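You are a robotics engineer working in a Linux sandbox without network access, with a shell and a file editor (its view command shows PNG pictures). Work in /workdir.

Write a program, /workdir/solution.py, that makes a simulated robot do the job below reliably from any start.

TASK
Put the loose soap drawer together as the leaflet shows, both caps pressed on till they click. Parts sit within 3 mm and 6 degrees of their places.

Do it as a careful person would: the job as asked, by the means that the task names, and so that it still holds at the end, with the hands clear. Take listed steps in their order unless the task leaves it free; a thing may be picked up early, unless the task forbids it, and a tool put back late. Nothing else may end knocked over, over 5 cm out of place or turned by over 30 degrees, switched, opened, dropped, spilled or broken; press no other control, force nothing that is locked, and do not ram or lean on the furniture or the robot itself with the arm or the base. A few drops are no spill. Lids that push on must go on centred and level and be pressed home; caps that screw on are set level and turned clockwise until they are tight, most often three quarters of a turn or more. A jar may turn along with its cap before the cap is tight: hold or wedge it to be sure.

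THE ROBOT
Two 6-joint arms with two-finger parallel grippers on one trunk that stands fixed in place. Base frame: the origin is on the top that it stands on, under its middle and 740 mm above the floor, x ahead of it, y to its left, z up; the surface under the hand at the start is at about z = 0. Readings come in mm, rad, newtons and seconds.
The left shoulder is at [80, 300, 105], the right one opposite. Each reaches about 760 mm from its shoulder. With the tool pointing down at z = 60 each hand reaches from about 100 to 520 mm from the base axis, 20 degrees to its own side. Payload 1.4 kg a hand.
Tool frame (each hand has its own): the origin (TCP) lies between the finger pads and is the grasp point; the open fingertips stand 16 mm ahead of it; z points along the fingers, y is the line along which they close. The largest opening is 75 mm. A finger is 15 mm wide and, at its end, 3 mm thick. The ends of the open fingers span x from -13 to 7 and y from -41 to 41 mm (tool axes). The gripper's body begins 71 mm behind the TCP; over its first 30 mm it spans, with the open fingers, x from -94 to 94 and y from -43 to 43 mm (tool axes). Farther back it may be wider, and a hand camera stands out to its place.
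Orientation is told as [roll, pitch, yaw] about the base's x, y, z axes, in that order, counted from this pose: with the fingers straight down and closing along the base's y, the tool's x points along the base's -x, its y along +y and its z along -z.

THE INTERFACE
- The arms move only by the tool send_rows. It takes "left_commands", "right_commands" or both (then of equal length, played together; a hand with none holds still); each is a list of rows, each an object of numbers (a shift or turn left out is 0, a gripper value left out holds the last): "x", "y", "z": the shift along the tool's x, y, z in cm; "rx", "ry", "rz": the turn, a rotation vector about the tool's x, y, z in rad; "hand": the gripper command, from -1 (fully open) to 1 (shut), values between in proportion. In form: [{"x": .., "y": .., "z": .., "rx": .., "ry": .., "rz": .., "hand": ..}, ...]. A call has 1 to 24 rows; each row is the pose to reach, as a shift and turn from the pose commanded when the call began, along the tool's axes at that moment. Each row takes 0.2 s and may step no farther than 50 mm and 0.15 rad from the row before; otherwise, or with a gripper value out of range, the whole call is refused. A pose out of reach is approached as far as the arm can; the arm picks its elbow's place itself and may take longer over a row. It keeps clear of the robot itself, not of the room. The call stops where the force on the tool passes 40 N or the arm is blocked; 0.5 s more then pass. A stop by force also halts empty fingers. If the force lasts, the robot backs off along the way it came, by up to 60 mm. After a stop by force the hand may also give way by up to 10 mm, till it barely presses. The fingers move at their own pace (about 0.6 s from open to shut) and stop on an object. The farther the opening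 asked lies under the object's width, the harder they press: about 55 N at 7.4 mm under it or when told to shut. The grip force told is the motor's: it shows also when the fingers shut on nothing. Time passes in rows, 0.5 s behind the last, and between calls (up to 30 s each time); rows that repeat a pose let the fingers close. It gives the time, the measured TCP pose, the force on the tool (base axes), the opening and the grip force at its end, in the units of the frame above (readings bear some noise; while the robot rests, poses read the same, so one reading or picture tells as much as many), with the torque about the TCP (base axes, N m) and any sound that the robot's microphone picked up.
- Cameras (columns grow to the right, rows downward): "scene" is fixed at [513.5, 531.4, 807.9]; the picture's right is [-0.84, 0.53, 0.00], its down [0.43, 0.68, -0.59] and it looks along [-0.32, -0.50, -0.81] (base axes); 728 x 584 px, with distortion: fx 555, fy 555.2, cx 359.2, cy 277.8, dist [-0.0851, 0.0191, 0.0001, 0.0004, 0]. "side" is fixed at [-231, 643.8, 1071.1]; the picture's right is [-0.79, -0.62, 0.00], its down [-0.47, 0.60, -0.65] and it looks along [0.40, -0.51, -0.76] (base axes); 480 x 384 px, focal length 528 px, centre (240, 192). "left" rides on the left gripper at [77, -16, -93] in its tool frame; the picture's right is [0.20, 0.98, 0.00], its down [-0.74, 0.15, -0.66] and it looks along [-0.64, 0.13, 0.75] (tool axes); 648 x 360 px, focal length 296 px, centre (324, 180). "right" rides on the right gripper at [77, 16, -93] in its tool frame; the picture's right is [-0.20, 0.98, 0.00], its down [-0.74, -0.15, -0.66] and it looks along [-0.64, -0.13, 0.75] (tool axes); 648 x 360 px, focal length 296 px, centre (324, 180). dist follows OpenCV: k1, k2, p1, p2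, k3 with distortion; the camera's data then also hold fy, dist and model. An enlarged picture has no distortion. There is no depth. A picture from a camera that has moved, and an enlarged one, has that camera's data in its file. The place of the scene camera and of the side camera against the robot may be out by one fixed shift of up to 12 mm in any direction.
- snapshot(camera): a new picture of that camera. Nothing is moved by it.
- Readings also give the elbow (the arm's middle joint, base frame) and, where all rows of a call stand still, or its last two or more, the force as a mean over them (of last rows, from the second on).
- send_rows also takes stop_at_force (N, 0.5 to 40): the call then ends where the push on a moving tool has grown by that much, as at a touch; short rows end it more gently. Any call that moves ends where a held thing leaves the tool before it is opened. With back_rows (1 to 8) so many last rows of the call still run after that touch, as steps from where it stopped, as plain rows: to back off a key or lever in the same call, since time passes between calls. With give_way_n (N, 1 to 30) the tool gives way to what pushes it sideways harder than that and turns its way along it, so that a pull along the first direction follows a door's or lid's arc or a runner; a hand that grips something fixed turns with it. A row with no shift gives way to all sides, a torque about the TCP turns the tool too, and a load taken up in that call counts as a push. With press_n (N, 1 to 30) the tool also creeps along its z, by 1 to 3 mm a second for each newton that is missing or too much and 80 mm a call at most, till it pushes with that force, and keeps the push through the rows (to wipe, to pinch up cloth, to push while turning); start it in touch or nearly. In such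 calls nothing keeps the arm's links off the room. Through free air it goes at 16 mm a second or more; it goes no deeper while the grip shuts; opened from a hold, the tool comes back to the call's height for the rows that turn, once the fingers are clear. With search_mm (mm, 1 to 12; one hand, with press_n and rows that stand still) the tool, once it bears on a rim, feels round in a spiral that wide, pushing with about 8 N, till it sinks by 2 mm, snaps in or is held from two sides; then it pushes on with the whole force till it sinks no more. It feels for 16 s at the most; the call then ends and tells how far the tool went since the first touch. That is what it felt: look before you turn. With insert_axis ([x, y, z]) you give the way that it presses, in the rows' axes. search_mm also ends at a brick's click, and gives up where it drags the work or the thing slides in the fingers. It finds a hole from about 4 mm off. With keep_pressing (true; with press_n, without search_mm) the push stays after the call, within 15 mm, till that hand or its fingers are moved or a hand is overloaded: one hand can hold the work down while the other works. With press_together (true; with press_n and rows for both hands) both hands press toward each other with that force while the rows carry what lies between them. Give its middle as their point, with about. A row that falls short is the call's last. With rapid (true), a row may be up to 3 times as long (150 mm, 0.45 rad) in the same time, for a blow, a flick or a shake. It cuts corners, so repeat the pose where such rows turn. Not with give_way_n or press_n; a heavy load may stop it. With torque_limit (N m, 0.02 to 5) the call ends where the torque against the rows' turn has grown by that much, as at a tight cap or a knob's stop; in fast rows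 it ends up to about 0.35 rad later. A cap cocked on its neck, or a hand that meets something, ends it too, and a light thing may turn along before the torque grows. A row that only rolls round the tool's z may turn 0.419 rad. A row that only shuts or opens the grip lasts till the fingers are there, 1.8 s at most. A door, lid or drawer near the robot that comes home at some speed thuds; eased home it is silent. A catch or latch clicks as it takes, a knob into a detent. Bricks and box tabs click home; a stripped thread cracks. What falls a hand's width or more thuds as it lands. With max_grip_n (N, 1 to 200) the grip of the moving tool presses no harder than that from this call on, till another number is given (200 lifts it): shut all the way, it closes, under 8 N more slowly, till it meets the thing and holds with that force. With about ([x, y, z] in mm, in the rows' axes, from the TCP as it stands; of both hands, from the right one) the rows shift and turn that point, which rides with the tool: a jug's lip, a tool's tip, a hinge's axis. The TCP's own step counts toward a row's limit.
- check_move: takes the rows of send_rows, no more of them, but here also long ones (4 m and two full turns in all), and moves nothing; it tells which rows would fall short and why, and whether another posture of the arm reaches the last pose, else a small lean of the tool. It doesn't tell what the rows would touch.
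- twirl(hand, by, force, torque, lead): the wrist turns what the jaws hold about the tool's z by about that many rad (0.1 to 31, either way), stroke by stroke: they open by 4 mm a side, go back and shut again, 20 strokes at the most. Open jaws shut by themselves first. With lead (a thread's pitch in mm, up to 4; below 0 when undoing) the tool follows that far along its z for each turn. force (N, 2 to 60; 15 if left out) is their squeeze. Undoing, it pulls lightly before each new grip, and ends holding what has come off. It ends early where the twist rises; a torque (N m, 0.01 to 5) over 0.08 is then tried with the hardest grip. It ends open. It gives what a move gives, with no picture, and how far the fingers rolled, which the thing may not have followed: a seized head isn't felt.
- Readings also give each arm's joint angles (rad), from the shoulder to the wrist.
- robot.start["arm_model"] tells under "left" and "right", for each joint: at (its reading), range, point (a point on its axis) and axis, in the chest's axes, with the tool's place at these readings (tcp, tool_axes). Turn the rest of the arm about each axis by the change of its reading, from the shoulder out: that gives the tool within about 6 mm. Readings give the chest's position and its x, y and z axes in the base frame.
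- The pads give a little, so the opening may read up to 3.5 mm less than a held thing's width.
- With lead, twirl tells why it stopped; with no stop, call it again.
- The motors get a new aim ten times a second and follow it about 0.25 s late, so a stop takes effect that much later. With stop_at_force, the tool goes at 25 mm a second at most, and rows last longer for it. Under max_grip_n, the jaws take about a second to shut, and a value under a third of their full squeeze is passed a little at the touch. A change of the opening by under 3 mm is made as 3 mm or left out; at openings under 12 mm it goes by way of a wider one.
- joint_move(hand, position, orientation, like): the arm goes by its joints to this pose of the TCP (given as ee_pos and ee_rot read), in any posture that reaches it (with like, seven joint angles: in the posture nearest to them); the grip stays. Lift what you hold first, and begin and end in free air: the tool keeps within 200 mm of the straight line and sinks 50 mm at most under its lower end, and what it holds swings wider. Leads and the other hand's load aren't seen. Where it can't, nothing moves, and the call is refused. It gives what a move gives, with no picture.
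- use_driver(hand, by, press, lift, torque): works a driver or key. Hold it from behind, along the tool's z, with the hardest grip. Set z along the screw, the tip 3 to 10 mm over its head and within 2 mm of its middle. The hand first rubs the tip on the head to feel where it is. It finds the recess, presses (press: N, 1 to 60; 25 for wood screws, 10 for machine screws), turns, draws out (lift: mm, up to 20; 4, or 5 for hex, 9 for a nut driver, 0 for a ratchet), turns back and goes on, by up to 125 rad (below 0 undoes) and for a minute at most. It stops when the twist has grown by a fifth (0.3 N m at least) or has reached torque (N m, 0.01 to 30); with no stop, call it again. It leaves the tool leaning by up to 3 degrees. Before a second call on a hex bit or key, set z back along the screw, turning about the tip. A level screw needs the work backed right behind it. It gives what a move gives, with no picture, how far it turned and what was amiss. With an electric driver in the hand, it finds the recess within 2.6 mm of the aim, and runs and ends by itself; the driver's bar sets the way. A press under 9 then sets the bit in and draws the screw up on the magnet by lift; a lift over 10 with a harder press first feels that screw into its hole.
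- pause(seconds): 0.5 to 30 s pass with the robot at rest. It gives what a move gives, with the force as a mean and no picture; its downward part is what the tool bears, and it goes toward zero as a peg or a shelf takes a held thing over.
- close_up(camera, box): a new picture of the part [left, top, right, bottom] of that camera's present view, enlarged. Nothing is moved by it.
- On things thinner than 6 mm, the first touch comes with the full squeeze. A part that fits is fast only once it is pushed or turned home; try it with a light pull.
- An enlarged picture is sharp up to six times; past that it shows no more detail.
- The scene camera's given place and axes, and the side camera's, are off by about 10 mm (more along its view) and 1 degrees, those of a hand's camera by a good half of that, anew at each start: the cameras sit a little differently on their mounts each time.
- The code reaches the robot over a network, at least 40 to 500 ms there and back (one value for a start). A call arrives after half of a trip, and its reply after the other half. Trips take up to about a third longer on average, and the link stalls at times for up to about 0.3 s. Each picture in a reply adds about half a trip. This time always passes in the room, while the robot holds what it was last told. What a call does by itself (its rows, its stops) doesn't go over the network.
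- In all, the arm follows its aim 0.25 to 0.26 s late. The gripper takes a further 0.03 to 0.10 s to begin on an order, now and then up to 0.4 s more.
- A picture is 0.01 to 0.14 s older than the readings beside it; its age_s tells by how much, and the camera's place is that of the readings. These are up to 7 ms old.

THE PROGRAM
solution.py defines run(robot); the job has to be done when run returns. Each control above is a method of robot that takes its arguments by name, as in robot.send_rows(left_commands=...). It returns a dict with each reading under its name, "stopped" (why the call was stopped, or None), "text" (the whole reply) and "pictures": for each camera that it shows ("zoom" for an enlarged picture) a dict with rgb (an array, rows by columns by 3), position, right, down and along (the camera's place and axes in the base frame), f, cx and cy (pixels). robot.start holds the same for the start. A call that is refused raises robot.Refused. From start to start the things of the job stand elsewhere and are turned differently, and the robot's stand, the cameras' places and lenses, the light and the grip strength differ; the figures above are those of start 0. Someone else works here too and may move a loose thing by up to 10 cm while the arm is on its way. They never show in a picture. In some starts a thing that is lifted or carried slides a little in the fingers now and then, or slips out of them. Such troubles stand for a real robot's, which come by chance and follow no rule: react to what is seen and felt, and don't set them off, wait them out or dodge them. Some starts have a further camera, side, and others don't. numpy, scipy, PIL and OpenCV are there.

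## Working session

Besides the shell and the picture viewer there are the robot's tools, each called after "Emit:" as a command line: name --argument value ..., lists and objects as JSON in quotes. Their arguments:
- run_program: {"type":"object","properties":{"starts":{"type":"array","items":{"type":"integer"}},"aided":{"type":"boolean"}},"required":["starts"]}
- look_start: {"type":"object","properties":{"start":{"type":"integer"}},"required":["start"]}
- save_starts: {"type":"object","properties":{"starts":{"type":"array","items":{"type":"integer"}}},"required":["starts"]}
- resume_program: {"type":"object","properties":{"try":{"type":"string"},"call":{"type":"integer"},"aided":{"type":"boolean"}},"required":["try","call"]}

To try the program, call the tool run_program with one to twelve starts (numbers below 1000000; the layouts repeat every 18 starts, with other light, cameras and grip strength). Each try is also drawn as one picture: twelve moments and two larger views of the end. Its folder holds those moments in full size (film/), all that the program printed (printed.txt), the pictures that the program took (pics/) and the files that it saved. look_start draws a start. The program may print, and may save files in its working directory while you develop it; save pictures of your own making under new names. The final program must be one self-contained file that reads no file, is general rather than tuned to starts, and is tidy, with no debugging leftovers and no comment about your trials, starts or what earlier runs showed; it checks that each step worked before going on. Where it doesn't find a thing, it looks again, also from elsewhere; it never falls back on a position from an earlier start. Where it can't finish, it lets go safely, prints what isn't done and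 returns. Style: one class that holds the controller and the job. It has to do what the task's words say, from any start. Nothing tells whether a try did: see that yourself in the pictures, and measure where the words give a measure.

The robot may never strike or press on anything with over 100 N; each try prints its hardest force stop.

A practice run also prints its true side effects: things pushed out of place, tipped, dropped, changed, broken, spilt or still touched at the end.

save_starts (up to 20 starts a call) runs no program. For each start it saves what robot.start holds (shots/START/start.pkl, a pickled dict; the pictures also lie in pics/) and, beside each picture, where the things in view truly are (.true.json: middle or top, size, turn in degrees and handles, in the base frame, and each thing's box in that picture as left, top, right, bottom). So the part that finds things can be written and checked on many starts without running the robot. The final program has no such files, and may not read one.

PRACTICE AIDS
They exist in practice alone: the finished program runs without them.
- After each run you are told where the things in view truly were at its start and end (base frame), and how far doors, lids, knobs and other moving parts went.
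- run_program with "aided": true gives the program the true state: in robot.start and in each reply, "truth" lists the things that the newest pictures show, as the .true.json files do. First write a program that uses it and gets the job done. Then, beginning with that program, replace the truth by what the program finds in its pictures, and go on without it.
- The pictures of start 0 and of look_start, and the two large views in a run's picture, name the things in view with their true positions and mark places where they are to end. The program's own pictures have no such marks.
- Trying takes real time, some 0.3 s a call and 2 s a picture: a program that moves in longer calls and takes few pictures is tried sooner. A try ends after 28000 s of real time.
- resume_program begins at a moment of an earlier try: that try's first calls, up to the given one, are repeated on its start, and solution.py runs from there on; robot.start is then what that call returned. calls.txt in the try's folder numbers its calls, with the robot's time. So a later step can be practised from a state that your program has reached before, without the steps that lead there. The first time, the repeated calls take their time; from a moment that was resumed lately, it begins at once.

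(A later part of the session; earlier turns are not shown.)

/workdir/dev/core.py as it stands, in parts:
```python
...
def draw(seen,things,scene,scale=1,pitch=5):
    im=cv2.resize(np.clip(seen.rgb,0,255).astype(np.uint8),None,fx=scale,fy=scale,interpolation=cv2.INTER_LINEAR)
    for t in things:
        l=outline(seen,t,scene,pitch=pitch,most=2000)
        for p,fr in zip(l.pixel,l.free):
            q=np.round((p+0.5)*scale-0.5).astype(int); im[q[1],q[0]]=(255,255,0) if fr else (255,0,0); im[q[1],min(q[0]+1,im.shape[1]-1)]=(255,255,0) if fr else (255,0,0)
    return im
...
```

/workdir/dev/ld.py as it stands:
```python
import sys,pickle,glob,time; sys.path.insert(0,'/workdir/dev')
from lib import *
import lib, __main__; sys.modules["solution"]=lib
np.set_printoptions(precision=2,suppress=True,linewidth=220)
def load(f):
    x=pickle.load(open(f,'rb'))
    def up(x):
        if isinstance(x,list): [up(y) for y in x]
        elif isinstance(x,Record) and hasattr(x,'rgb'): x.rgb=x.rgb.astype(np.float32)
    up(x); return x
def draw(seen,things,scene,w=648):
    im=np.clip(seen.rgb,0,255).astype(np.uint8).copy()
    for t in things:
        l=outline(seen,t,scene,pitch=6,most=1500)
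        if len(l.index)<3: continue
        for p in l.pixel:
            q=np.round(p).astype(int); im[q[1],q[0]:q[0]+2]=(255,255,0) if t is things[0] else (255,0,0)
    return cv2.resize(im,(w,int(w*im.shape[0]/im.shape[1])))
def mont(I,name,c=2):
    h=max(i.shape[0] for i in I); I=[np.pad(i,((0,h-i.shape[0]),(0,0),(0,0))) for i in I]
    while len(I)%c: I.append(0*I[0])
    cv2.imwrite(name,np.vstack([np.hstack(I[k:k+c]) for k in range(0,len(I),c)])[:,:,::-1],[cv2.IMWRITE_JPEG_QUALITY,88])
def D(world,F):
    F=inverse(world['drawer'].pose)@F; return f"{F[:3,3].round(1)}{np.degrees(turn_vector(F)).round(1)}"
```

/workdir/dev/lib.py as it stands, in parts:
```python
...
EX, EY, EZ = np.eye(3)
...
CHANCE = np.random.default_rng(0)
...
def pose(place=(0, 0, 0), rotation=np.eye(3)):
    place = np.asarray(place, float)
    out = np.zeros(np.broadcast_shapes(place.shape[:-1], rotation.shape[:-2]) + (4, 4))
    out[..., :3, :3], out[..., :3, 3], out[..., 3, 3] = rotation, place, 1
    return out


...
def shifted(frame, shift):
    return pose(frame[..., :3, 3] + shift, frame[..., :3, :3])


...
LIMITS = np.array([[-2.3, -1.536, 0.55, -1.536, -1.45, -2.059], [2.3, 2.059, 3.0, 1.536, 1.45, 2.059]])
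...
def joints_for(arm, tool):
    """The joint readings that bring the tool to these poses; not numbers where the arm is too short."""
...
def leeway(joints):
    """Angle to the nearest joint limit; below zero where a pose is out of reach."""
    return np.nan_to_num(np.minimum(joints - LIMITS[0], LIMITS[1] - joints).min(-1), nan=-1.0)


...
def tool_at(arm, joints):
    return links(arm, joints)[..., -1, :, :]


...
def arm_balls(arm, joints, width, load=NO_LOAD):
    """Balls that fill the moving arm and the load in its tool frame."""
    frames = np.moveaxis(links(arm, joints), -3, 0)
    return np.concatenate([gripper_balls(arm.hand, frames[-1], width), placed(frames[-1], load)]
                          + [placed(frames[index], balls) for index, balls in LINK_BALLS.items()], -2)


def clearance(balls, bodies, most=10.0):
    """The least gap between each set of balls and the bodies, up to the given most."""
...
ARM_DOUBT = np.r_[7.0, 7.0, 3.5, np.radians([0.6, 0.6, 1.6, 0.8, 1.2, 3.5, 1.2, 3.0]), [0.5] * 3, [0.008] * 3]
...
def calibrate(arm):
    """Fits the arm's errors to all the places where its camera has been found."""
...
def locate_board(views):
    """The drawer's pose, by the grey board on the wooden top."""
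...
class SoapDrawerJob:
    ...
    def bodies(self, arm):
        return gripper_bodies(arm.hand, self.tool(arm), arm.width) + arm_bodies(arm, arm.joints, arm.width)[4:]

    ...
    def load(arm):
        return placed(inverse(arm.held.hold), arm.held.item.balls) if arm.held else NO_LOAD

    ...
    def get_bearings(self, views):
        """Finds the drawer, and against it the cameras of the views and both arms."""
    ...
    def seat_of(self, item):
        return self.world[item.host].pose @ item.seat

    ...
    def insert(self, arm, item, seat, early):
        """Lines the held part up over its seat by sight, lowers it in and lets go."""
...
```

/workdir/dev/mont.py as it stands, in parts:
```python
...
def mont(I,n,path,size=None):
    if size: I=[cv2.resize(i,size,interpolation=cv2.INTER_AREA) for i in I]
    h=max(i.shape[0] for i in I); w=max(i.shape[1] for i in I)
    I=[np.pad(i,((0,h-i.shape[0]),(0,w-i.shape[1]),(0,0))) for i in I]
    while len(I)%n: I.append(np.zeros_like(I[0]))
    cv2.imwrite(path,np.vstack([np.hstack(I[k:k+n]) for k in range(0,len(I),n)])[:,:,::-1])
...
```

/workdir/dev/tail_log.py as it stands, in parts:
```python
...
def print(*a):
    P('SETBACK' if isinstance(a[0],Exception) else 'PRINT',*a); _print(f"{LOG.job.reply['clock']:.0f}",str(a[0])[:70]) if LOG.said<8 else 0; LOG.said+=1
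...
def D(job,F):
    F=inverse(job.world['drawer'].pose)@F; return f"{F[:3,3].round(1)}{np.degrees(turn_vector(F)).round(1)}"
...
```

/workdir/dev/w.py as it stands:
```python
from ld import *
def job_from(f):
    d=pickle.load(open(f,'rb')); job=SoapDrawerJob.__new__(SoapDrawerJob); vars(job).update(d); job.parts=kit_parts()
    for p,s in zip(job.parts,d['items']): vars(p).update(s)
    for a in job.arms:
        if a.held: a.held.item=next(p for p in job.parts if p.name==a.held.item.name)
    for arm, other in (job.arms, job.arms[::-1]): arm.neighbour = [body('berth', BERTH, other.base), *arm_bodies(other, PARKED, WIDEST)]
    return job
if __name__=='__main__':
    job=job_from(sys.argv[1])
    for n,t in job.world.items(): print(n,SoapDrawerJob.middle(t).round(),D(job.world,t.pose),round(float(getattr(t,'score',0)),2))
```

View /workdir/runs/022_start189/film.png

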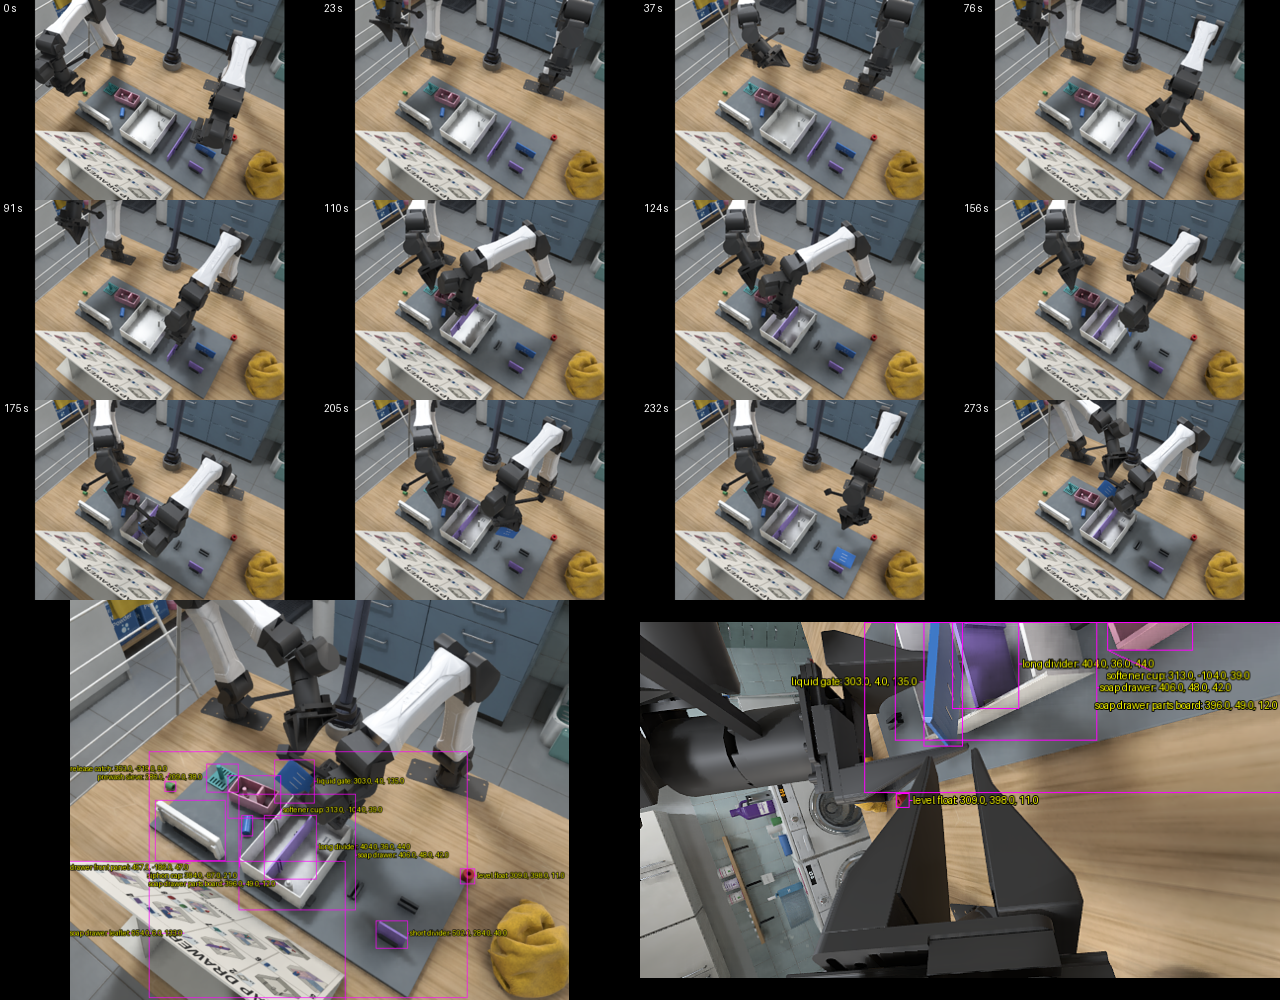

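```bash
cd /workdir/dev && cat > /tmp/a.py <<'E'
import sys; sys.path.insert(0,'/workdir/dev')
from w import *
job=job_from('/workdir/runs/022_start189/ck121.pkl')
for a in job.arms: print(a.hand,a.joints,a.offsets,leeway(a.joints), a.lead)
L,R=job.arms
print(clearance(arm_balls(L,L.joints,L.width),job.bodies(R),100), clearance(arm_balls(L,L.joints,L.width),[job.world['leaflet']],100))
for n,t in job.world.items(): print(n, clearance(arm_balls(L,L.joints,L.width),[t],100).round(1))
item=L.held.item; seat=job.seat_of(item)
for s in item.symmetry:
  for h in (66,56,0): print(h,joints_for(L,shifted(seat@s,h*EZ)@L.held.hold))
job=job_from('/workdir/runs/022_start189/ck78.pkl');L,R=job.arms
for s in item.symmetry:
  for h in (66,56,0): print(h,joints_for(L,shifted(seat@s,h*EZ)@L.held.hold))
print(LIMITS)
E
python /tmp/a.py
```

```text
left [-0.35  0.83  0.81  1.53 -0.53  1.51] [-0.01 -0.    0.01 -0.08  0.02  0.  ] 0.007520201320837305 [ 0.02  0.03 -0.02  0.03 -0.03 -0.03]
right [0.51 0.18 1.62 0.79 0.36 1.59] [-0.01  0.    0.   -0.09  0.02 -0.09] 0.46676434848127046 [ 0.    0.   -0.   -0.01 -0.01 -0.01]
22.721812459302974 100.0
table 100.0
mast 100.0
drawer 57.8
board 100.0
clips 100.0
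leaflet 100.0
long divider 42.9
front panel 100.0
softener cup 100.0
liquid gate -1.6
prewash sieve 100.0
short divider 100.0
siphon cap 100.0
level float 100.0
release catch 100.0
66 [-0.28   nan   nan   nan   nan  1.17]
56 [-0.28   nan   nan   nan   nan  1.17]
0 [-0.28   nan   nan   nan   nan  1.17]
66 [-0.75  0.98  0.58  1.82  0.62 -1.39]
56 [-0.75  0.96  0.66  1.76  0.62 -1.39]
0 [-0.75  0.94  0.93  1.52  0.62 -1.39]
66 [-0.3   0.77  0.91  1.47 -0.54  1.71]
56 [-0.3   0.76  0.96  1.43 -0.54  1.71]
0 [-0.3   0.77  1.17  1.21 -0.54  1.71]
66 [-0.68   nan   nan   nan   nan -1.01]
56 [-0.68   nan   nan   nan   nan -1.01]
0 [-0.68   nan   nan   nan   nan -1.01]
[[-2.3  -1.54  0.55 -1.54 -1.45 -2.06]
 [ 2.3   2.06  3.    1.54  1.45  2.06]]
```

View /workdir/runs/022_start189/film/08_175s.png

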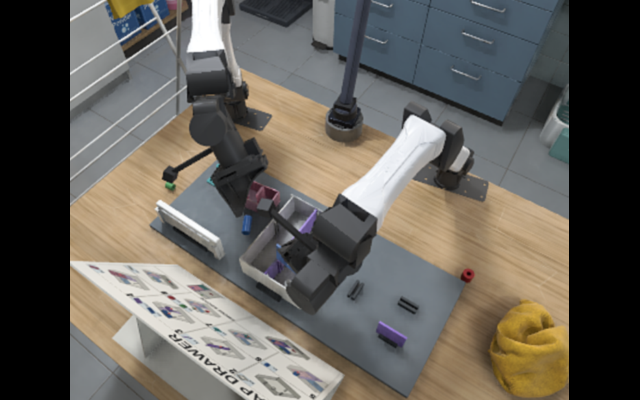

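```bash
cd /workdir && python - <<'E'
import cv2,numpy as np
I=[cv2.imread(f'runs/022_start189/m{k}.jpg') for k in (10,11,12)]
im=np.vstack(I); cv2.imwrite('v/a.jpg',cv2.resize(im,None,fx=0.8,fy=0.8))
E
```

```text
(no output)
```

View /workdir/v/a.jpg

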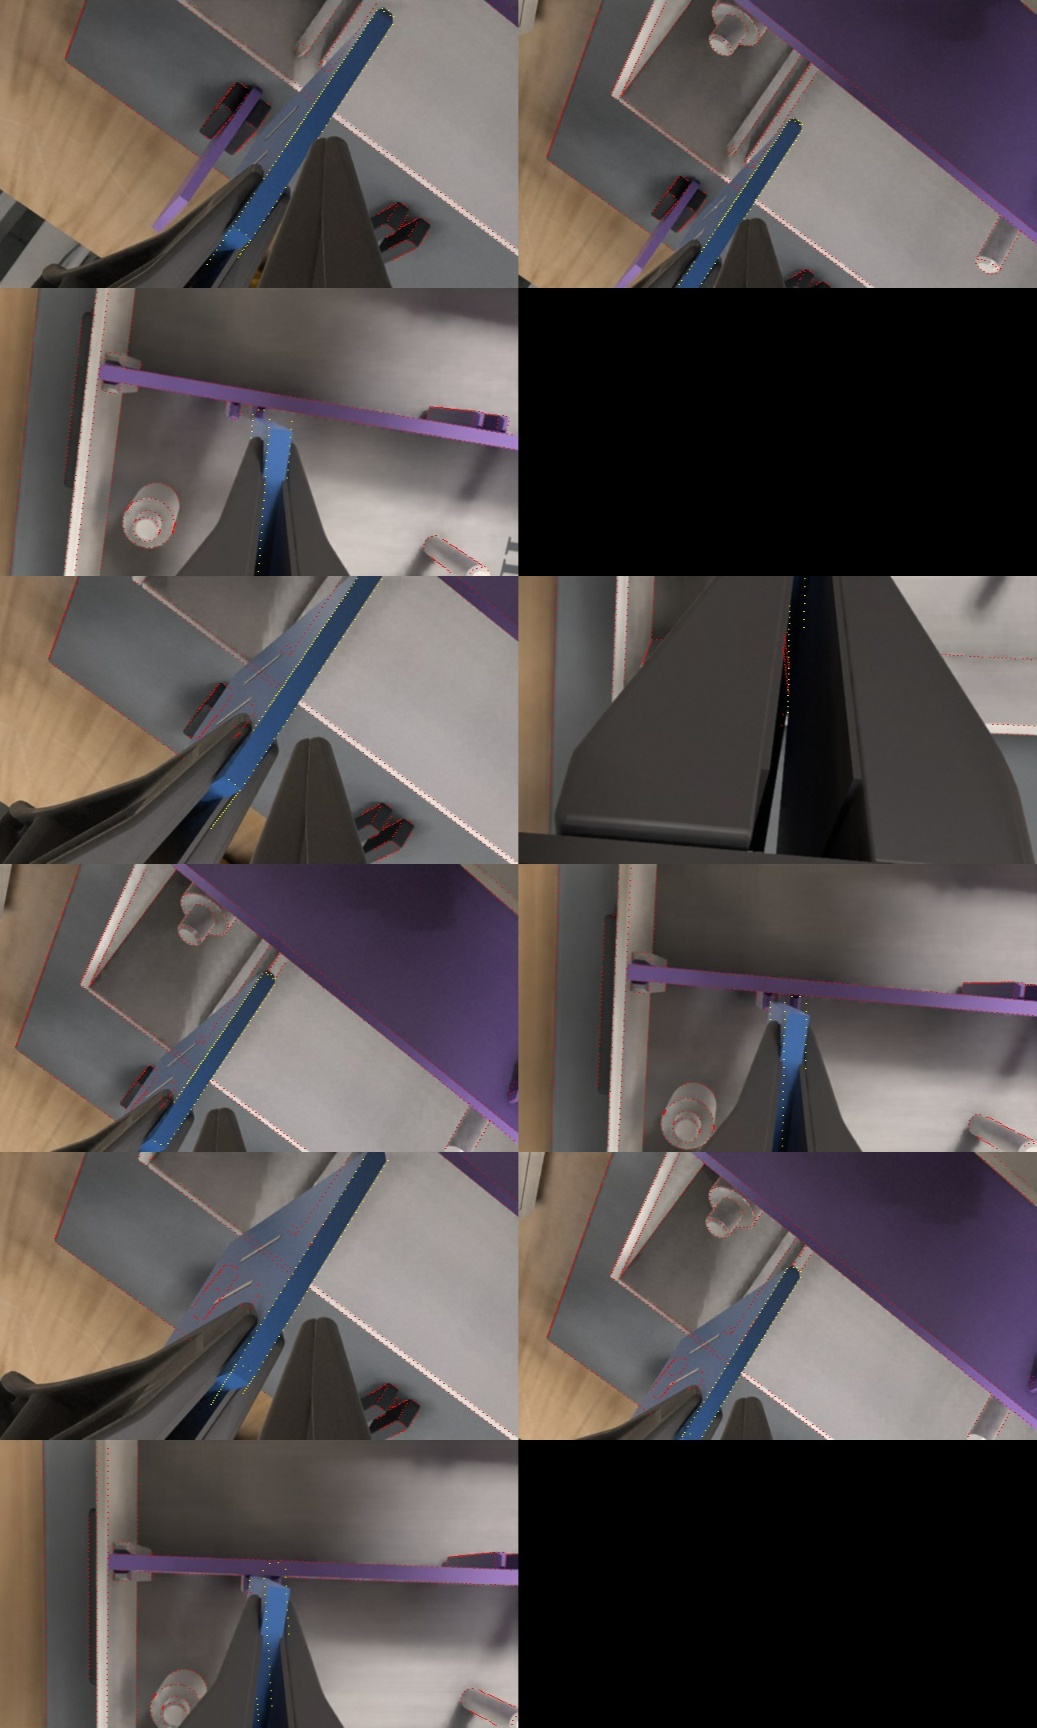

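```bash
cd /workdir && grep -vE "glide|glance" runs/022_start201/log.txt | cut -c1-200 | head -120
```

```text
  46.6#21   look_about ['liquid gate', 'short divider', 'siphon cap', 'prewash sieve', 'release catch']
  82.0#26   look_about ['liquid gate', 'siphon cap', 'prewash sieve', 'release catch']
 104.3#32   look_about ['liquid gate', 'siphon cap', 'prewash sieve', 'release catch']
 122.5#37   look_about ['siphon cap', 'prewash sieve', 'release catch']
 146.7#43   look_about ['siphon cap', 'prewash sieve', 'release catch']
 155.8#45   look_about ['siphon cap', 'prewash sieve', 'release catch']
 164.5#47   look_about ['siphon cap', 'prewash sieve', 'release catch']
 174.5#48   look_about ['siphon cap', 'prewash sieve', 'release catch']
 190.2#51  SETBACK not found: siphon cap, prewash sieve, release catch
 190.2#51  get_clear
 190.2#51 surveyed [('long d', 0.6), ('liquid', 0.55), ('short ', 0.52), ('soften', 0.56), ('level ', 0.78), ('front ', 0.65)]
 190.2#53   i1 prewash sieve 0.81/125 lead 11
 190.2#53   i2 siphon cap 0.88/36 lead 5
 190.2#53   look_about ['siphon cap', 'release catch']
 201.5#57   i3 siphon cap 0.56/82 lead 15
 201.5#57   i4 release catch 0.63/37 lead 9
 201.5#57   look_about ['release catch']
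 217.1#63   i5 release catch 0.47/79 lead 7
 217.1#63   look_about ['release catch']
 247.4#75   i6 long divider 0.88/305 lead 65
 247.4#75  inspected long divider [ -9.9 145.1   0.2][ 0.1 -0.1 -0.1] 0.88 65.0
 247.4#75  way long divider left insert 0.7 0.0
 247.4#75  take left long divider [-5.  0. 53.] [ 0.17  0.   -0.98] 4 
 253.0#78   m7 le le  0.95/332 moved 0.8 [-10.  145.    0.8][ 0.1 -0.2 -0. ] [0.88, 0.88]
 256.6#80   m8 le  0.95/207 moved 0.2 [-10.1 145.1   0.9][ 0.2 -0.1  0. ] [0.91]
 262.0#83  got 3.1
 264.4#84  way long divider left insert 0.4 0.0
 264.4#84  insert
 273.2#92   m9 ri si ri sc  0.59/707 moved 3.3 [ -0.1 -13.7  71.8][0.1 0.1 0.5] [0.51, 0.79, 0.51, 0.83]
 277.6#97   m10 ri si ri sc  0.61/708 moved 1.7 [ -0.7 -11.9  65.9][ 0.4 -0.2 -0.1] [0.51, 0.8, 0.51, 0.85]
 277.6#97   lower
 292.5#103   let_go
 296.5#107   m11 le si  0.90/190 moved 2.1 [  1.  -11.8   4.4][ 0.  -1.  -0.1] [0.84, 0.86]
 296.5#107   misfit long divider [0.4 0.5 1. ]
 296.5#107  SITS long divider [  0.3 -11.9   4.2][-0. -0. -0.]
 310.0#114   i12 liquid gate 0.97/224 lead 20
 310.0#114  inspected liquid gate [-30.  250.    0.1][0.  0.1 0. ] 0.97 20.0
 310.0#114  way liquid gate left insert 0.8 0.0
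 310.0#114  take left liquid gate [-0. -2. 53.] [ 0.    0.17 -0.98] 4 
 320.6#118   m13 le le  0.90/184 moved 0.4 [-30.1 250.    0.1][0.2 0.1 0.1] [0.94, 0.94]
 324.2#120   m14 le  0.85/128 moved 0.1 [-30.2 249.9   0.1][0.1 0.1 0.1] [0.9]
 329.6#123  got 3.1
 332.0#124  way liquid gate left insert 0.5 0.0
 332.0#124  insert
 345.2#133   m15 ri si le ri  0.48/553 moved None [48.4 33.8 70.1][  0.2   0.  179.9] [0.25, 0.56, 0.87, 0.25]
 345.2#133 SETBACK the liquid gate is not seen where it should be
 345.2#133 get_clear
 345.2#133  way liquid gate left insert 1.5 0.0
 345.2#133  insert
 353.9#141   m16 ri sc le ri  0.64/529 moved 0.5 [51.9 30.9 71.1][   0.2    0.2 -179.4] [0.31, 0.9, 0.87, 0.31]
 357.9#146   m17 ri si le ri  0.56/501 moved 1.3 [50.7 30.  66.4][   0.2   -1.  -179.3] [0.28, 0.67, 0.87, 0.28]
 357.9#146   lower
 377.9#161    m18 ri si le ri  0.54/486 moved 1.6 [48.5 30.8 58. ][ -0.8  -0.4 179.6] [0.28, 0.71, 0.85, 0.28]
 390.8#171    m19 ri si le ri  0.53/487 moved 0.9 [49.1 30.6 57.9][   0.5   -0.4 -179.8] [0.29, 0.72, 0.86, 0.29]
 400.7#179    m20 ri le le ri  0.46/391 moved None [49.8 31.5 59.2][ -0.1   0.2 179.9] [0.29, 0.78, 0.78, 0.29]
 400.7#179 SETBACK the liquid gate is not seen where it should be
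 400.7#179 get_clear
 405.6#180  way liquid gate left insert 0.7 0.0
 405.6#180  insert
 420.1#190   m21 ri le le ri  0.36/493 moved None [49.5 31.9 67.9][  -0.2    0.7 -180. ] [0.26, 0.83, 0.83, 0.26]
 420.1#190 SETBACK the liquid gate is not seen where it should be
 420.1#190 get_clear
 425.5#191  put_aside
 425.5#191   set_down
 436.7#195    m22 le le  0.79/202 moved 1.4 [-28.6 247.4  37.1][ 0.1 -0.5 -1.4] [0.89, 0.89]
 445.0#199    let_go
 460.5#208   i23 liquid gate 0.88/218 lead 30
 460.5#208  inspected liquid gate [-30.4 251.7  -0.1][0.2 0.1 0.3] 0.88 30.0
 460.5#208  way liquid gate left insert 3.2 0.0
 460.5#208  take left liquid gate [ 0. -2. 53.] [ 0.    0.17 -0.98] 4 
 465.7#211   m24 le le  0.91/117 moved 0.5 [-30.2 251.2  -0.2][ 0.1 -0.   0.3] [0.94, 0.94]
 469.4#213   m25 le  0.86/85 moved 0.3 [-30.3 251.3  -0.1][-0.   0.   0.4] [0.89]
 476.4#217  got 3.1
 478.7#218  way liquid gate left insert 1.6 0.0
 478.7#218  insert
 493.3#227   m26 le ri ri si  0.51/337 moved 8.7 [45.3 33.  66.3][  7.2  -2.5 179.4] [0.77, 0.27, 0.27, 0.78]
 497.8#232   m27 le ri ri si  0.45/332 moved None [50.  31.1 66.9][  0.5  -0.1 180. ] [0.75, 0.26, 0.26, 0.79]
 497.8#232 SETBACK the liquid gate is not seen where it should be
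 497.8#232 get_clear
 502.3#233  way liquid gate left insert 2.1 0.0
 502.3#233  insert
 513.3#242   m28 le ri ri si  0.51/322 moved 3.9 [49.6 30.2 70.8][   0.5   -4.1 -179.3] [0.78, 0.26, 0.26, 0.75]
 517.6#247   m29 le ri ri si  0.52/328 moved 1.8 [49.3 32.6 66.6][   0.4    1.7 -179.5] [0.73, 0.27, 0.27, 0.76]
 517.6#247   lower
 527.5#255    m30 le ri ri si  0.57/328 moved 1.4 [51.  26.9 57.4][  0.2   2.6 179.7] [0.72, 0.28, 0.28, 0.81]
 538.0#264    m31 le ri ri si  0.53/330 moved 3.0 [50.3 31.3 51.4][ -0.1  -2.2 180. ] [0.74, 0.27, 0.27, 0.78]
 545.1#271    m32 le ri ri si  0.54/322 moved 2.3 [49.7 30.9 52.3][ -0.3  -0.9 179.6] [0.81, 0.27, 0.27, 0.81]
 552.2#278    m33 le ri ri si  0.53/320 moved 1.0 [49.4 31.  52.1][  0.3  -0.9 179.9] [0.8, 0.26, 0.26, 0.81]
 559.6#285    m34 le ri ri si  0.52/319 moved 1.6 [46.6 31.4 51.7][   0.2    0.5 -179.7] [0.8, 0.24, 0.24, 0.8]
 572.0#295    m35 le ri ri si  0.53/309 moved 1.7 [46.6 31.5 51.3][  0.2  -0.5 179.9] [0.82, 0.22, 0.22, 0.79]
 572.0#295 SETBACK the liquid gate does not go in
 572.0#295 get_clear
 576.3#296  way liquid gate left insert 5.3 0.0
 576.3#296  insert
 581.6#304   m36 le ri ri si  0.45/322 moved None [49.2 30.7 68.3][  0.5  -0.8 179.9] [0.82, 0.21, 0.21, 0.73]
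 581.6#304 SETBACK the liquid gate is not seen where it should be
 581.6#304 get_clear
 586.9#305  put_aside
 586.9#305   set_down
 593.5#308    m37 le le  0.98/61 moved 1.3 [-31.5 249.   37.4][ -0.6   0.2 179.7] [0.92, 0.92]
 602.7#313    let_go
 619.4#322   i38 liquid gate 0.74/245 lead 30
 619.4#322  inspected liquid gate [-26.2 250.4  18.1][  -0.6 -107.    -0.7] 0.74 30.0
 619.4#322  work_free
 619.4#322   tight left 1 15 2.0 [0. 0. 0.] 55
 619.4#322   tight right 1 15 0.3 [0. 0. 0.] 55
 619.4#322   take left liquid gate [  6. -28.  28.] [-1.  0.  0.] 55 ('TIGHT', array([14.,  2., 27.]), array([-1.  , -0.  ,  0.04]))
 631.0#326    m39 le le  0.82/228 moved 0.4 [-26.3 250.3  18.2][  -0.8 -107.1   -0.5] [0.84, 0.84]
 634.5#328    m40 le  0.89/148 moved 0.2 [-26.3 250.4  18.2][  -0.8 -107.1   -0.4] [0.89]
 647.7#336   got 53.9
 649.8#337  way liquid gate left hand_over 7.7 
 649.8#337  hand_over
 663.1#340   take right liquid gate [ 0. 34. 54.] [ 0.   -0.5  -0.87] 4 
 666.9#343    Traceback (most recent call last):
  File "solution.py", line 2371, in run
    try: job.run()
         ~~~~~~~^^
  File "solution.py", line 2246, in run
    if not self.assemble() or lap == 2:
           ~~~~~~~~~~~~~^^
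```

```bash
cd /workdir/dev && cat > /tmp/a.py <<'E'
import sys; sys.path.insert(0,'/workdir/dev')
from w import *
views,world=load('/workdir/runs/022_start201/fp21.pkl')
for v in views: print(v.camera.name, round(v.camera.score,2), v.camera.count, v.camera.pose[:3,3].round())
for n in ('left','right'):
    a=[v.camera.arm for v in views if v.camera.name==n][0]
    print(n,len(a.sightings),(a.errors/ARM_DOUBT).round(1), a.seen_mount[:3,3])
marks=[world[n] for n in ('drawer','board','clips')]
mont([draw(v,marks,list(world.values())) for v in views[4:]],'/workdir/v/a.jpg')
E
python /tmp/a.py; grep glance /workdir/runs/022_start201/log.txt | head -20
```

```text
left 0.87 345 [334. 166. 391.]
left 0.82 440 [210.  94. 377.]
left 0.79 356 [250.  44. 282.]
left 0.87 194 [ 97.  35. 365.]
right 0.59 185 [ 369. -196.  364.]
right 0.47 386 [292. -78. 362.]
right 0.41 620 [179. -64. 279.]
right 0.65 326 [ 96. -30. 340.]
scene 0.78 350 [-143. -410.  744.]
side 0.77 487 [930. -14. 642.]
left 4 [ 0.  -2.6  0.2  0.4 -1.1  0.2  0.6  0.6  0.7 -0.6  0.2  0.4  0.   0.1  0.4 -0.6 -0.2] [ 77.65 -11.73 -96.89]
right 2 [-0.   2.6 -0.5 -2.  -1.3 -0.3  2.8  0.9 -0.1 -0.8 -0.4 -0.   0.4  0.3  2.5  0.3 -0.1] [ 79.39  16.91 -88.21]
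  74.7#23    glance l 0.79/376 [-0.  -0.3  0.9]
  82.0#26    glance l 0.92/292 [-0.8 -0.4  0.5]
  93.5#28    glance l 0.89/364 [-0.2 -0.5 -0.1]
 104.3#32    glance r 0.40/97 [-0.  0.  0.]
 117.9#35    glance l 0.84/479 [-0.3 -0.5 -0. ]
 122.5#37    glance l 0.88/429 [-0.3 -1.2  0.2]
 139.2#40    glance r 0.53/250 [-0.  0.  0.]
 146.7#43    glance l 1.02/26 [-0.  0.  0.]
 155.8#45    glance l 0.97/102 [-0.  -0.1  0. ]
 164.5#47    glance l 0.88/180 [-0.2 -0.8  0.1]
 185.1#50    glance r 0.00/0 [0. 0. 0.]
 197.1#55    glance r 0.52/387 [ 0. -0.  0.]
 201.5#57    glance r 0.47/397 [ 0. -0.  0.]
 206.3#59    glance r 0.58/292 [-2.1 -0.4  1.1]
 217.1#63    glance l 0.83/391 [-0.3  0.5  0.3]
 226.7#66    glance r 0.73/69 [3.7 1.1 2.6]
 235.4#69    glance l 0.88/466 [ 0.2 -0.6  0.4]
 240.9#71   glance l 0.85/499 [-0.  -0.3  0.2]
 247.4#74   glance l 0.92/301 [-0.5 -0.2  0.4]
 253.0#77   glance l 0.85/381 [-0.3 -0.8  0.4]
```

View /workdir/v/a.jpg

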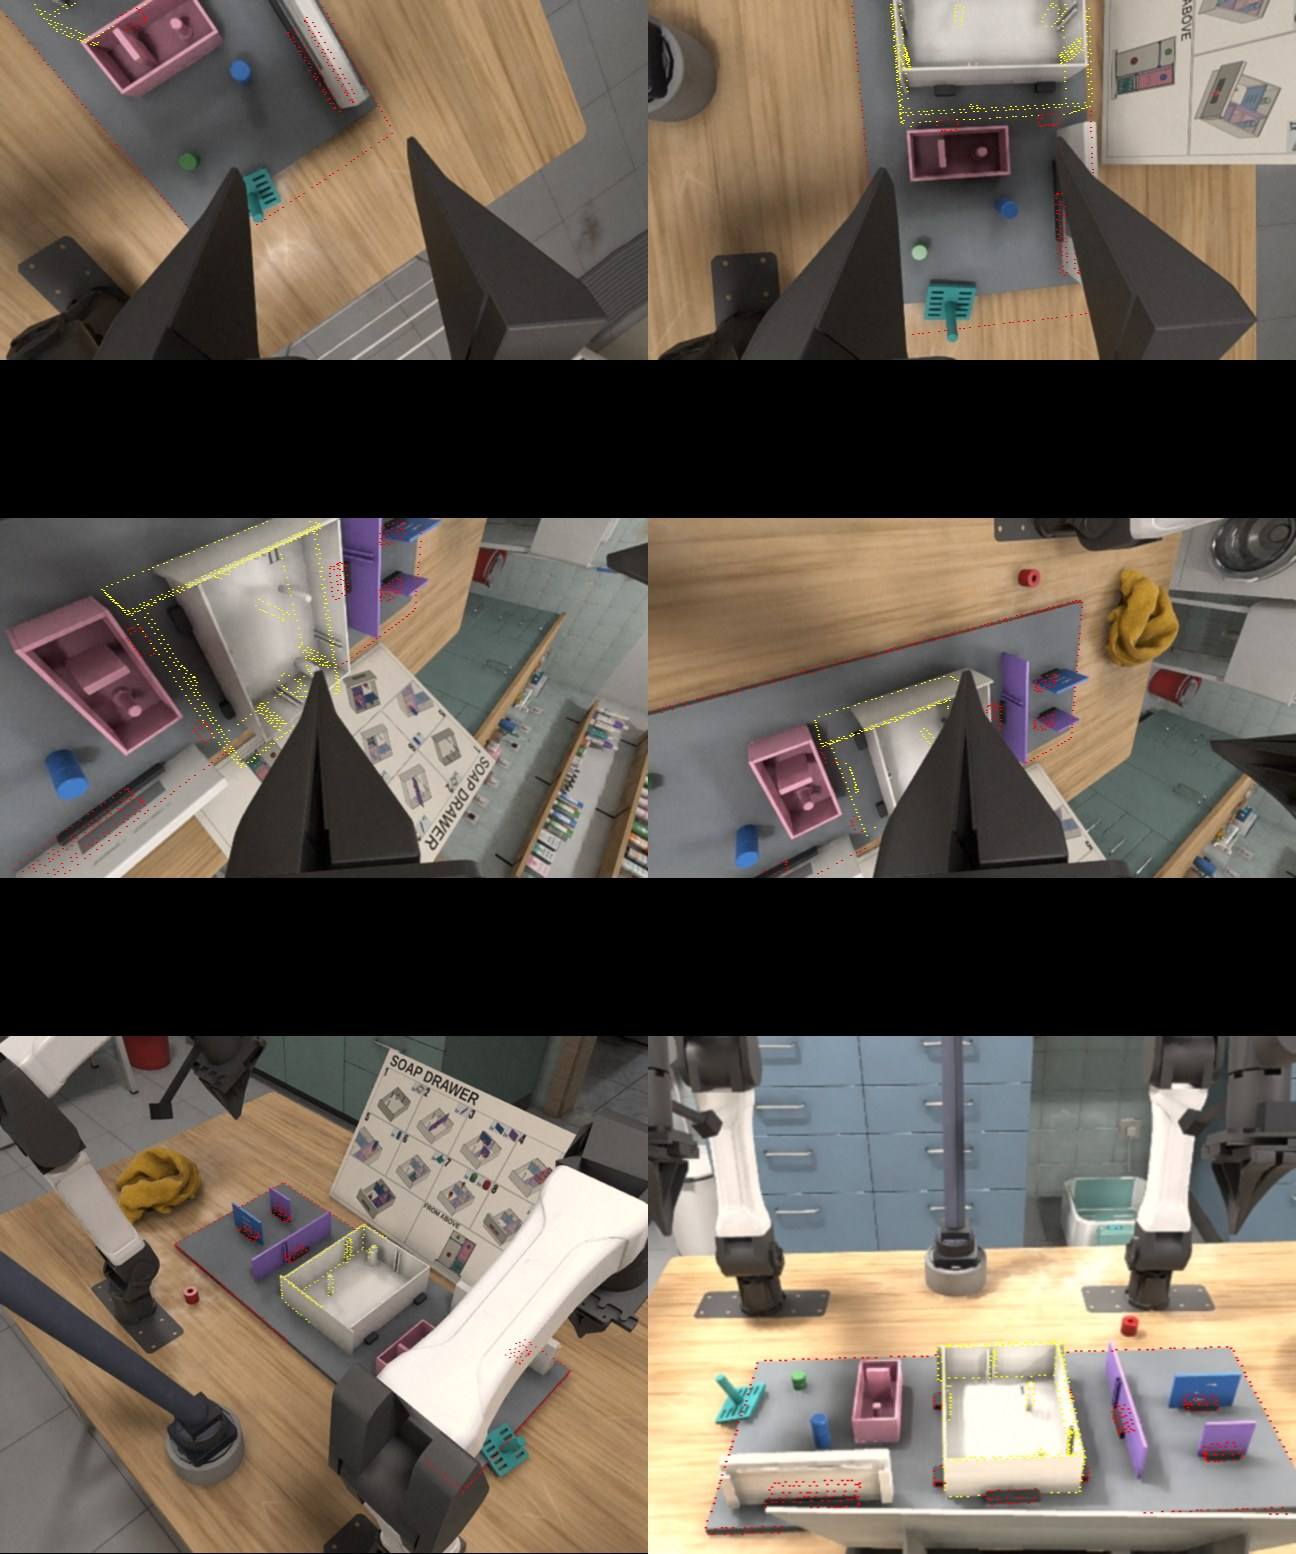

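```bash
cd /workdir/dev && cat > gb.py <<'E'
import sys; sys.path.insert(0,'/workdir/dev')
from w import *
import re
def first_fp(d): return min(glob.glob(d+'/fp*.pkl'),key=lambda f:int(re.findall(r'fp(\d+)',f)[0]))
def reset(f):
    views,world=load(f)
    job=SoapDrawerJob.__new__(SoapDrawerJob); job.parts=[]; job.seated=set()
    job.world={n:world[n] for n in('table','mast')}
    fixed=[v for v in views if v.camera.name not in('left','right')]
    views=[v for v in views if v.camera.name in('left','right')]
    job.arms=[[v.camera.arm for v in views if v.camera.name==n][0] for n in('left','right')]
    for a in job.arms: a.errors=0*a.errors; a.sightings=[]; a.slip=pose(); calibrate(a)
    for v in views: v.camera.pose=tool_at(v.camera.arm,v.camera.joints)@v.camera.arm.mount
    return job,views,world
if __name__=='__main__':
    reps=int(sys.argv[1])
    for d in sys.argv[2:]:
        for rep in range(reps):
            job,views,world=reset(first_fp(d)); t=time.time()
            lib.CHANCE.bit_generator.state=np.random.default_rng(rep).bit_generator.state
            fr=locate_board(views)
            lib.CHANCE.bit_generator.state=np.random.default_rng(rep).bit_generator.state
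            try: job.get_bearings(views); e=''
            except Setback as x: e=str(x)
            print(d[-12:],'board',D(job.world,fr),'vs run',D(world,job.world['drawer'].pose),' '.join(f"{v.camera.score:.2f}/{v.camera.count}" for v in views),f'{time.time()-t:.0f}s',e,flush=True)
E
grep -n "CHANCE =" lib.py; (OMP_NUM_THREADS=1 python gb.py 1 ../runs/022_start* > /tmp/o1 &  OMP_NUM_THREADS=1 python gb.py 1 ../runs/020_start* >/tmp/o2;  OMP_NUM_THREADS=1 python gb.py 4 ../runs/022_start201 >>/tmp/o2; wait); cat /tmp/o1 /tmp/o2
```

```text
10:CHANCE = np.random.default_rng(0)
022_start187 board [-5.9 -3.   0. ][0.  0.  0.1] vs run [0.2 0.2 0. ][ 0.  0. -0.] 0.78/136 0.82/367 0.72/503 0.85/289 0.87/297 0.81/469 0.82/551 0.89/389 4s 
022_start189 board [-21.3 -14.8   0. ][0.  0.  2.9] vs run [-0.1 -0.2  0. ][ 0.  0. -0.] 0.85/249 0.83/439 0.85/369 0.92/113 0.83/120 0.85/336 0.84/509 0.94/163 3s 
022_start190 board [-20.6  -2.4   0. ][0.  0.  0.3] vs run [-0.   0.3  0. ][ 0.   0.  -0.1] 0.83/225 0.81/462 0.75/471 0.85/178 0.78/162 0.77/394 0.79/598 0.88/280 4s 
022_start191 board [ -5.4 -19.    0. ][0.  0.  0.4] vs run [ 0.2 -0.   0. ][ 0.  0. -0.] 0.91/338 0.86/431 0.85/285 0.95/220 0.87/120 0.87/296 0.80/527 0.86/327 3s 
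022_start192 board [-17.  -10.5   0. ][ 0.   0.  -0.5] vs run [-0.1  0.1  0. ][ 0.  0. -0.] 0.86/332 0.82/491 0.85/252 0.94/123 0.87/100 0.90/285 0.84/523 0.89/329 3s 
022_start193 board [-12.6 -12.3   0. ][0.  0.  0.5] vs run [-0.2  0.3  0. ][0.  0.  0.1] 0.85/197 0.85/455 0.82/620 0.89/310 0.86/184 0.86/342 0.80/577 0.89/301 4s 
022_start194 board [-7.6  7.5  0. ][0.  0.  3.6] vs run [-0.1  0.   0. ][0.  0.  0.1] 0.78/222 0.84/437 0.86/329 0.89/361 0.83/180 0.88/367 0.85/558 0.89/250 4s 
022_start195 board [-6.2  3.3  0. ][ 0.   0.  -1.7] vs run [0.2 0.3 0. ][ 0.  0. -0.] 0.85/360 0.83/462 0.79/255 0.84/168 0.83/96 0.79/265 0.75/534 0.82/366 4s 
022_start196 board [ -6.2 -22.3   0. ][ 0.   0.  -1.6] vs run [0.2 0.6 0. ][ 0.   0.  -0.1] 0.83/327 0.75/466 0.85/310 0.83/393 0.84/78 0.84/310 0.81/517 0.84/327 4s 
022_start197 board [ -4.2 -16.2   0. ][ 0.   0.  -0.8] vs run [-0.1  0.1  0. ][0. 0. 0.] 0.84/216 0.87/467 0.88/444 0.91/186 0.87/128 0.90/305 0.82/531 0.89/253 3s 
022_start198 board [-9.1 -2.6  0. ][ 0.   0.  -1.2] vs run [0.3 0.4 0. ][ 0.  0. -0.] 0.85/351 0.82/449 0.84/241 0.89/303 0.85/70 0.85/184 0.76/466 0.85/292 3s 
022_start201 board [-9.3 -9.7  0. ][ 0.   0.  -0.3] vs run [ 0.2 21.   0. ][0.  0.  0.2] 0.87/348 0.82/440 0.80/356 0.87/194 0.85/119 0.89/291 0.77/549 0.88/362 4s 
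020_start180 board [-10.9  -6.8   0. ][0.  0.  0.3] vs run [-0.4  0.2  0. ][ 0.  0. -0.] 0.86/329 0.81/455 0.84/278 0.91/182 0.80/61 0.83/230 0.79/478 0.82/423 4s 
020_start181 board [-13.2 -14.4   0. ][0.  0.  0.7] vs run [ 0.7 -0.1  0. ][0.  0.  0.1] 0.89/355 0.89/427 0.92/167 0.88/479 0.84/98 0.92/271 0.89/339 0.87/509 3s 
020_start182 board [ -6.5 -10.5   0. ][0.  0.  0.7] vs run [0.  0.2 0. ][ 0.  0. -0.] 0.86/182 0.89/373 0.83/521 0.86/426 0.82/175 0.86/450 0.82/454 0.85/382 3s 
020_start183 board [-10.3 -12.6   0. ][ 0.   0.  -1.2] vs run [ 0.4 -0.   0. ][ 0.   0.  -0.1] 0.85/352 0.86/466 0.83/376 0.89/211 0.77/95 0.82/286 0.79/426 0.81/271 3s 
020_start184 board [-6.1 10.5  0. ][ 0.   0.  -4.2] vs run [-0.3  0.2  0. ][ 0.  0. -0.] 0.84/195 0.84/379 0.75/524 0.85/291 0.77/121 0.87/378 0.81/455 0.86/520 3s 
020_start185 board [-3.4 -5.   0. ][0. 0. 2.] vs run [-0.2  0.   0. ][0. 0. 0.] 0.87/198 0.84/455 0.80/423 0.96/195 0.82/114 0.89/361 0.81/600 0.86/448 4s 
020_start186 board [-17.4   9.4   0. ][0.  0.  3.8] vs run [-0.2 -0.1  0. ][0. 0. 0.] 0.83/250 0.84/502 0.81/409 0.92/174 0.84/100 0.88/357 0.80/586 0.84/428 4s 
020_start188 board [-17.4  -4.7   0. ][ 0.   0.  -0.2] vs run [-0.2 -0.5  0. ][0. 0. 0.] 0.79/220 0.76/492 0.76/449 0.89/180 0.81/117 0.84/362 0.85/524 0.89/218 3s 
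022_start201 board [-9.3 -9.7  0. ][ 0.   0.  -0.3] vs run [ 0.2 21.   0. ][0.  0.  0.2] 0.87/348 0.82/440 0.80/356 0.87/194 0.85/119 0.89/291 0.77/549 0.88/362 4s 
022_start201 board [-9.2 -9.3  0. ][ 0.   0.  -0.3] vs run [-0.  20.8  0. ][0.  0.  0.1] 0.87/348 0.83/440 0.80/356 0.87/194 0.85/119 0.89/291 0.78/548 0.87/362 4s 
022_start201 board [-10.6 -13.9   0. ][ 0.   0.  -0.5] vs run [ 0.3 20.8  0. ][0.  0.  0.2] 0.87/348 0.82/440 0.80/356 0.87/194 0.85/119 0.89/291 0.77/548 0.88/361 3s 
022_start201 board [0. 0. 0.][0. 0. 0.] vs run [ -8.8 -32.3   0. ][ 0.  0. -0.] 0.53/229 0.54/444 0.51/432 0.84/179 0.59/184 0.53/392 0.47/583 0.63/330 1s the hands' cameras do not find the drawer
```

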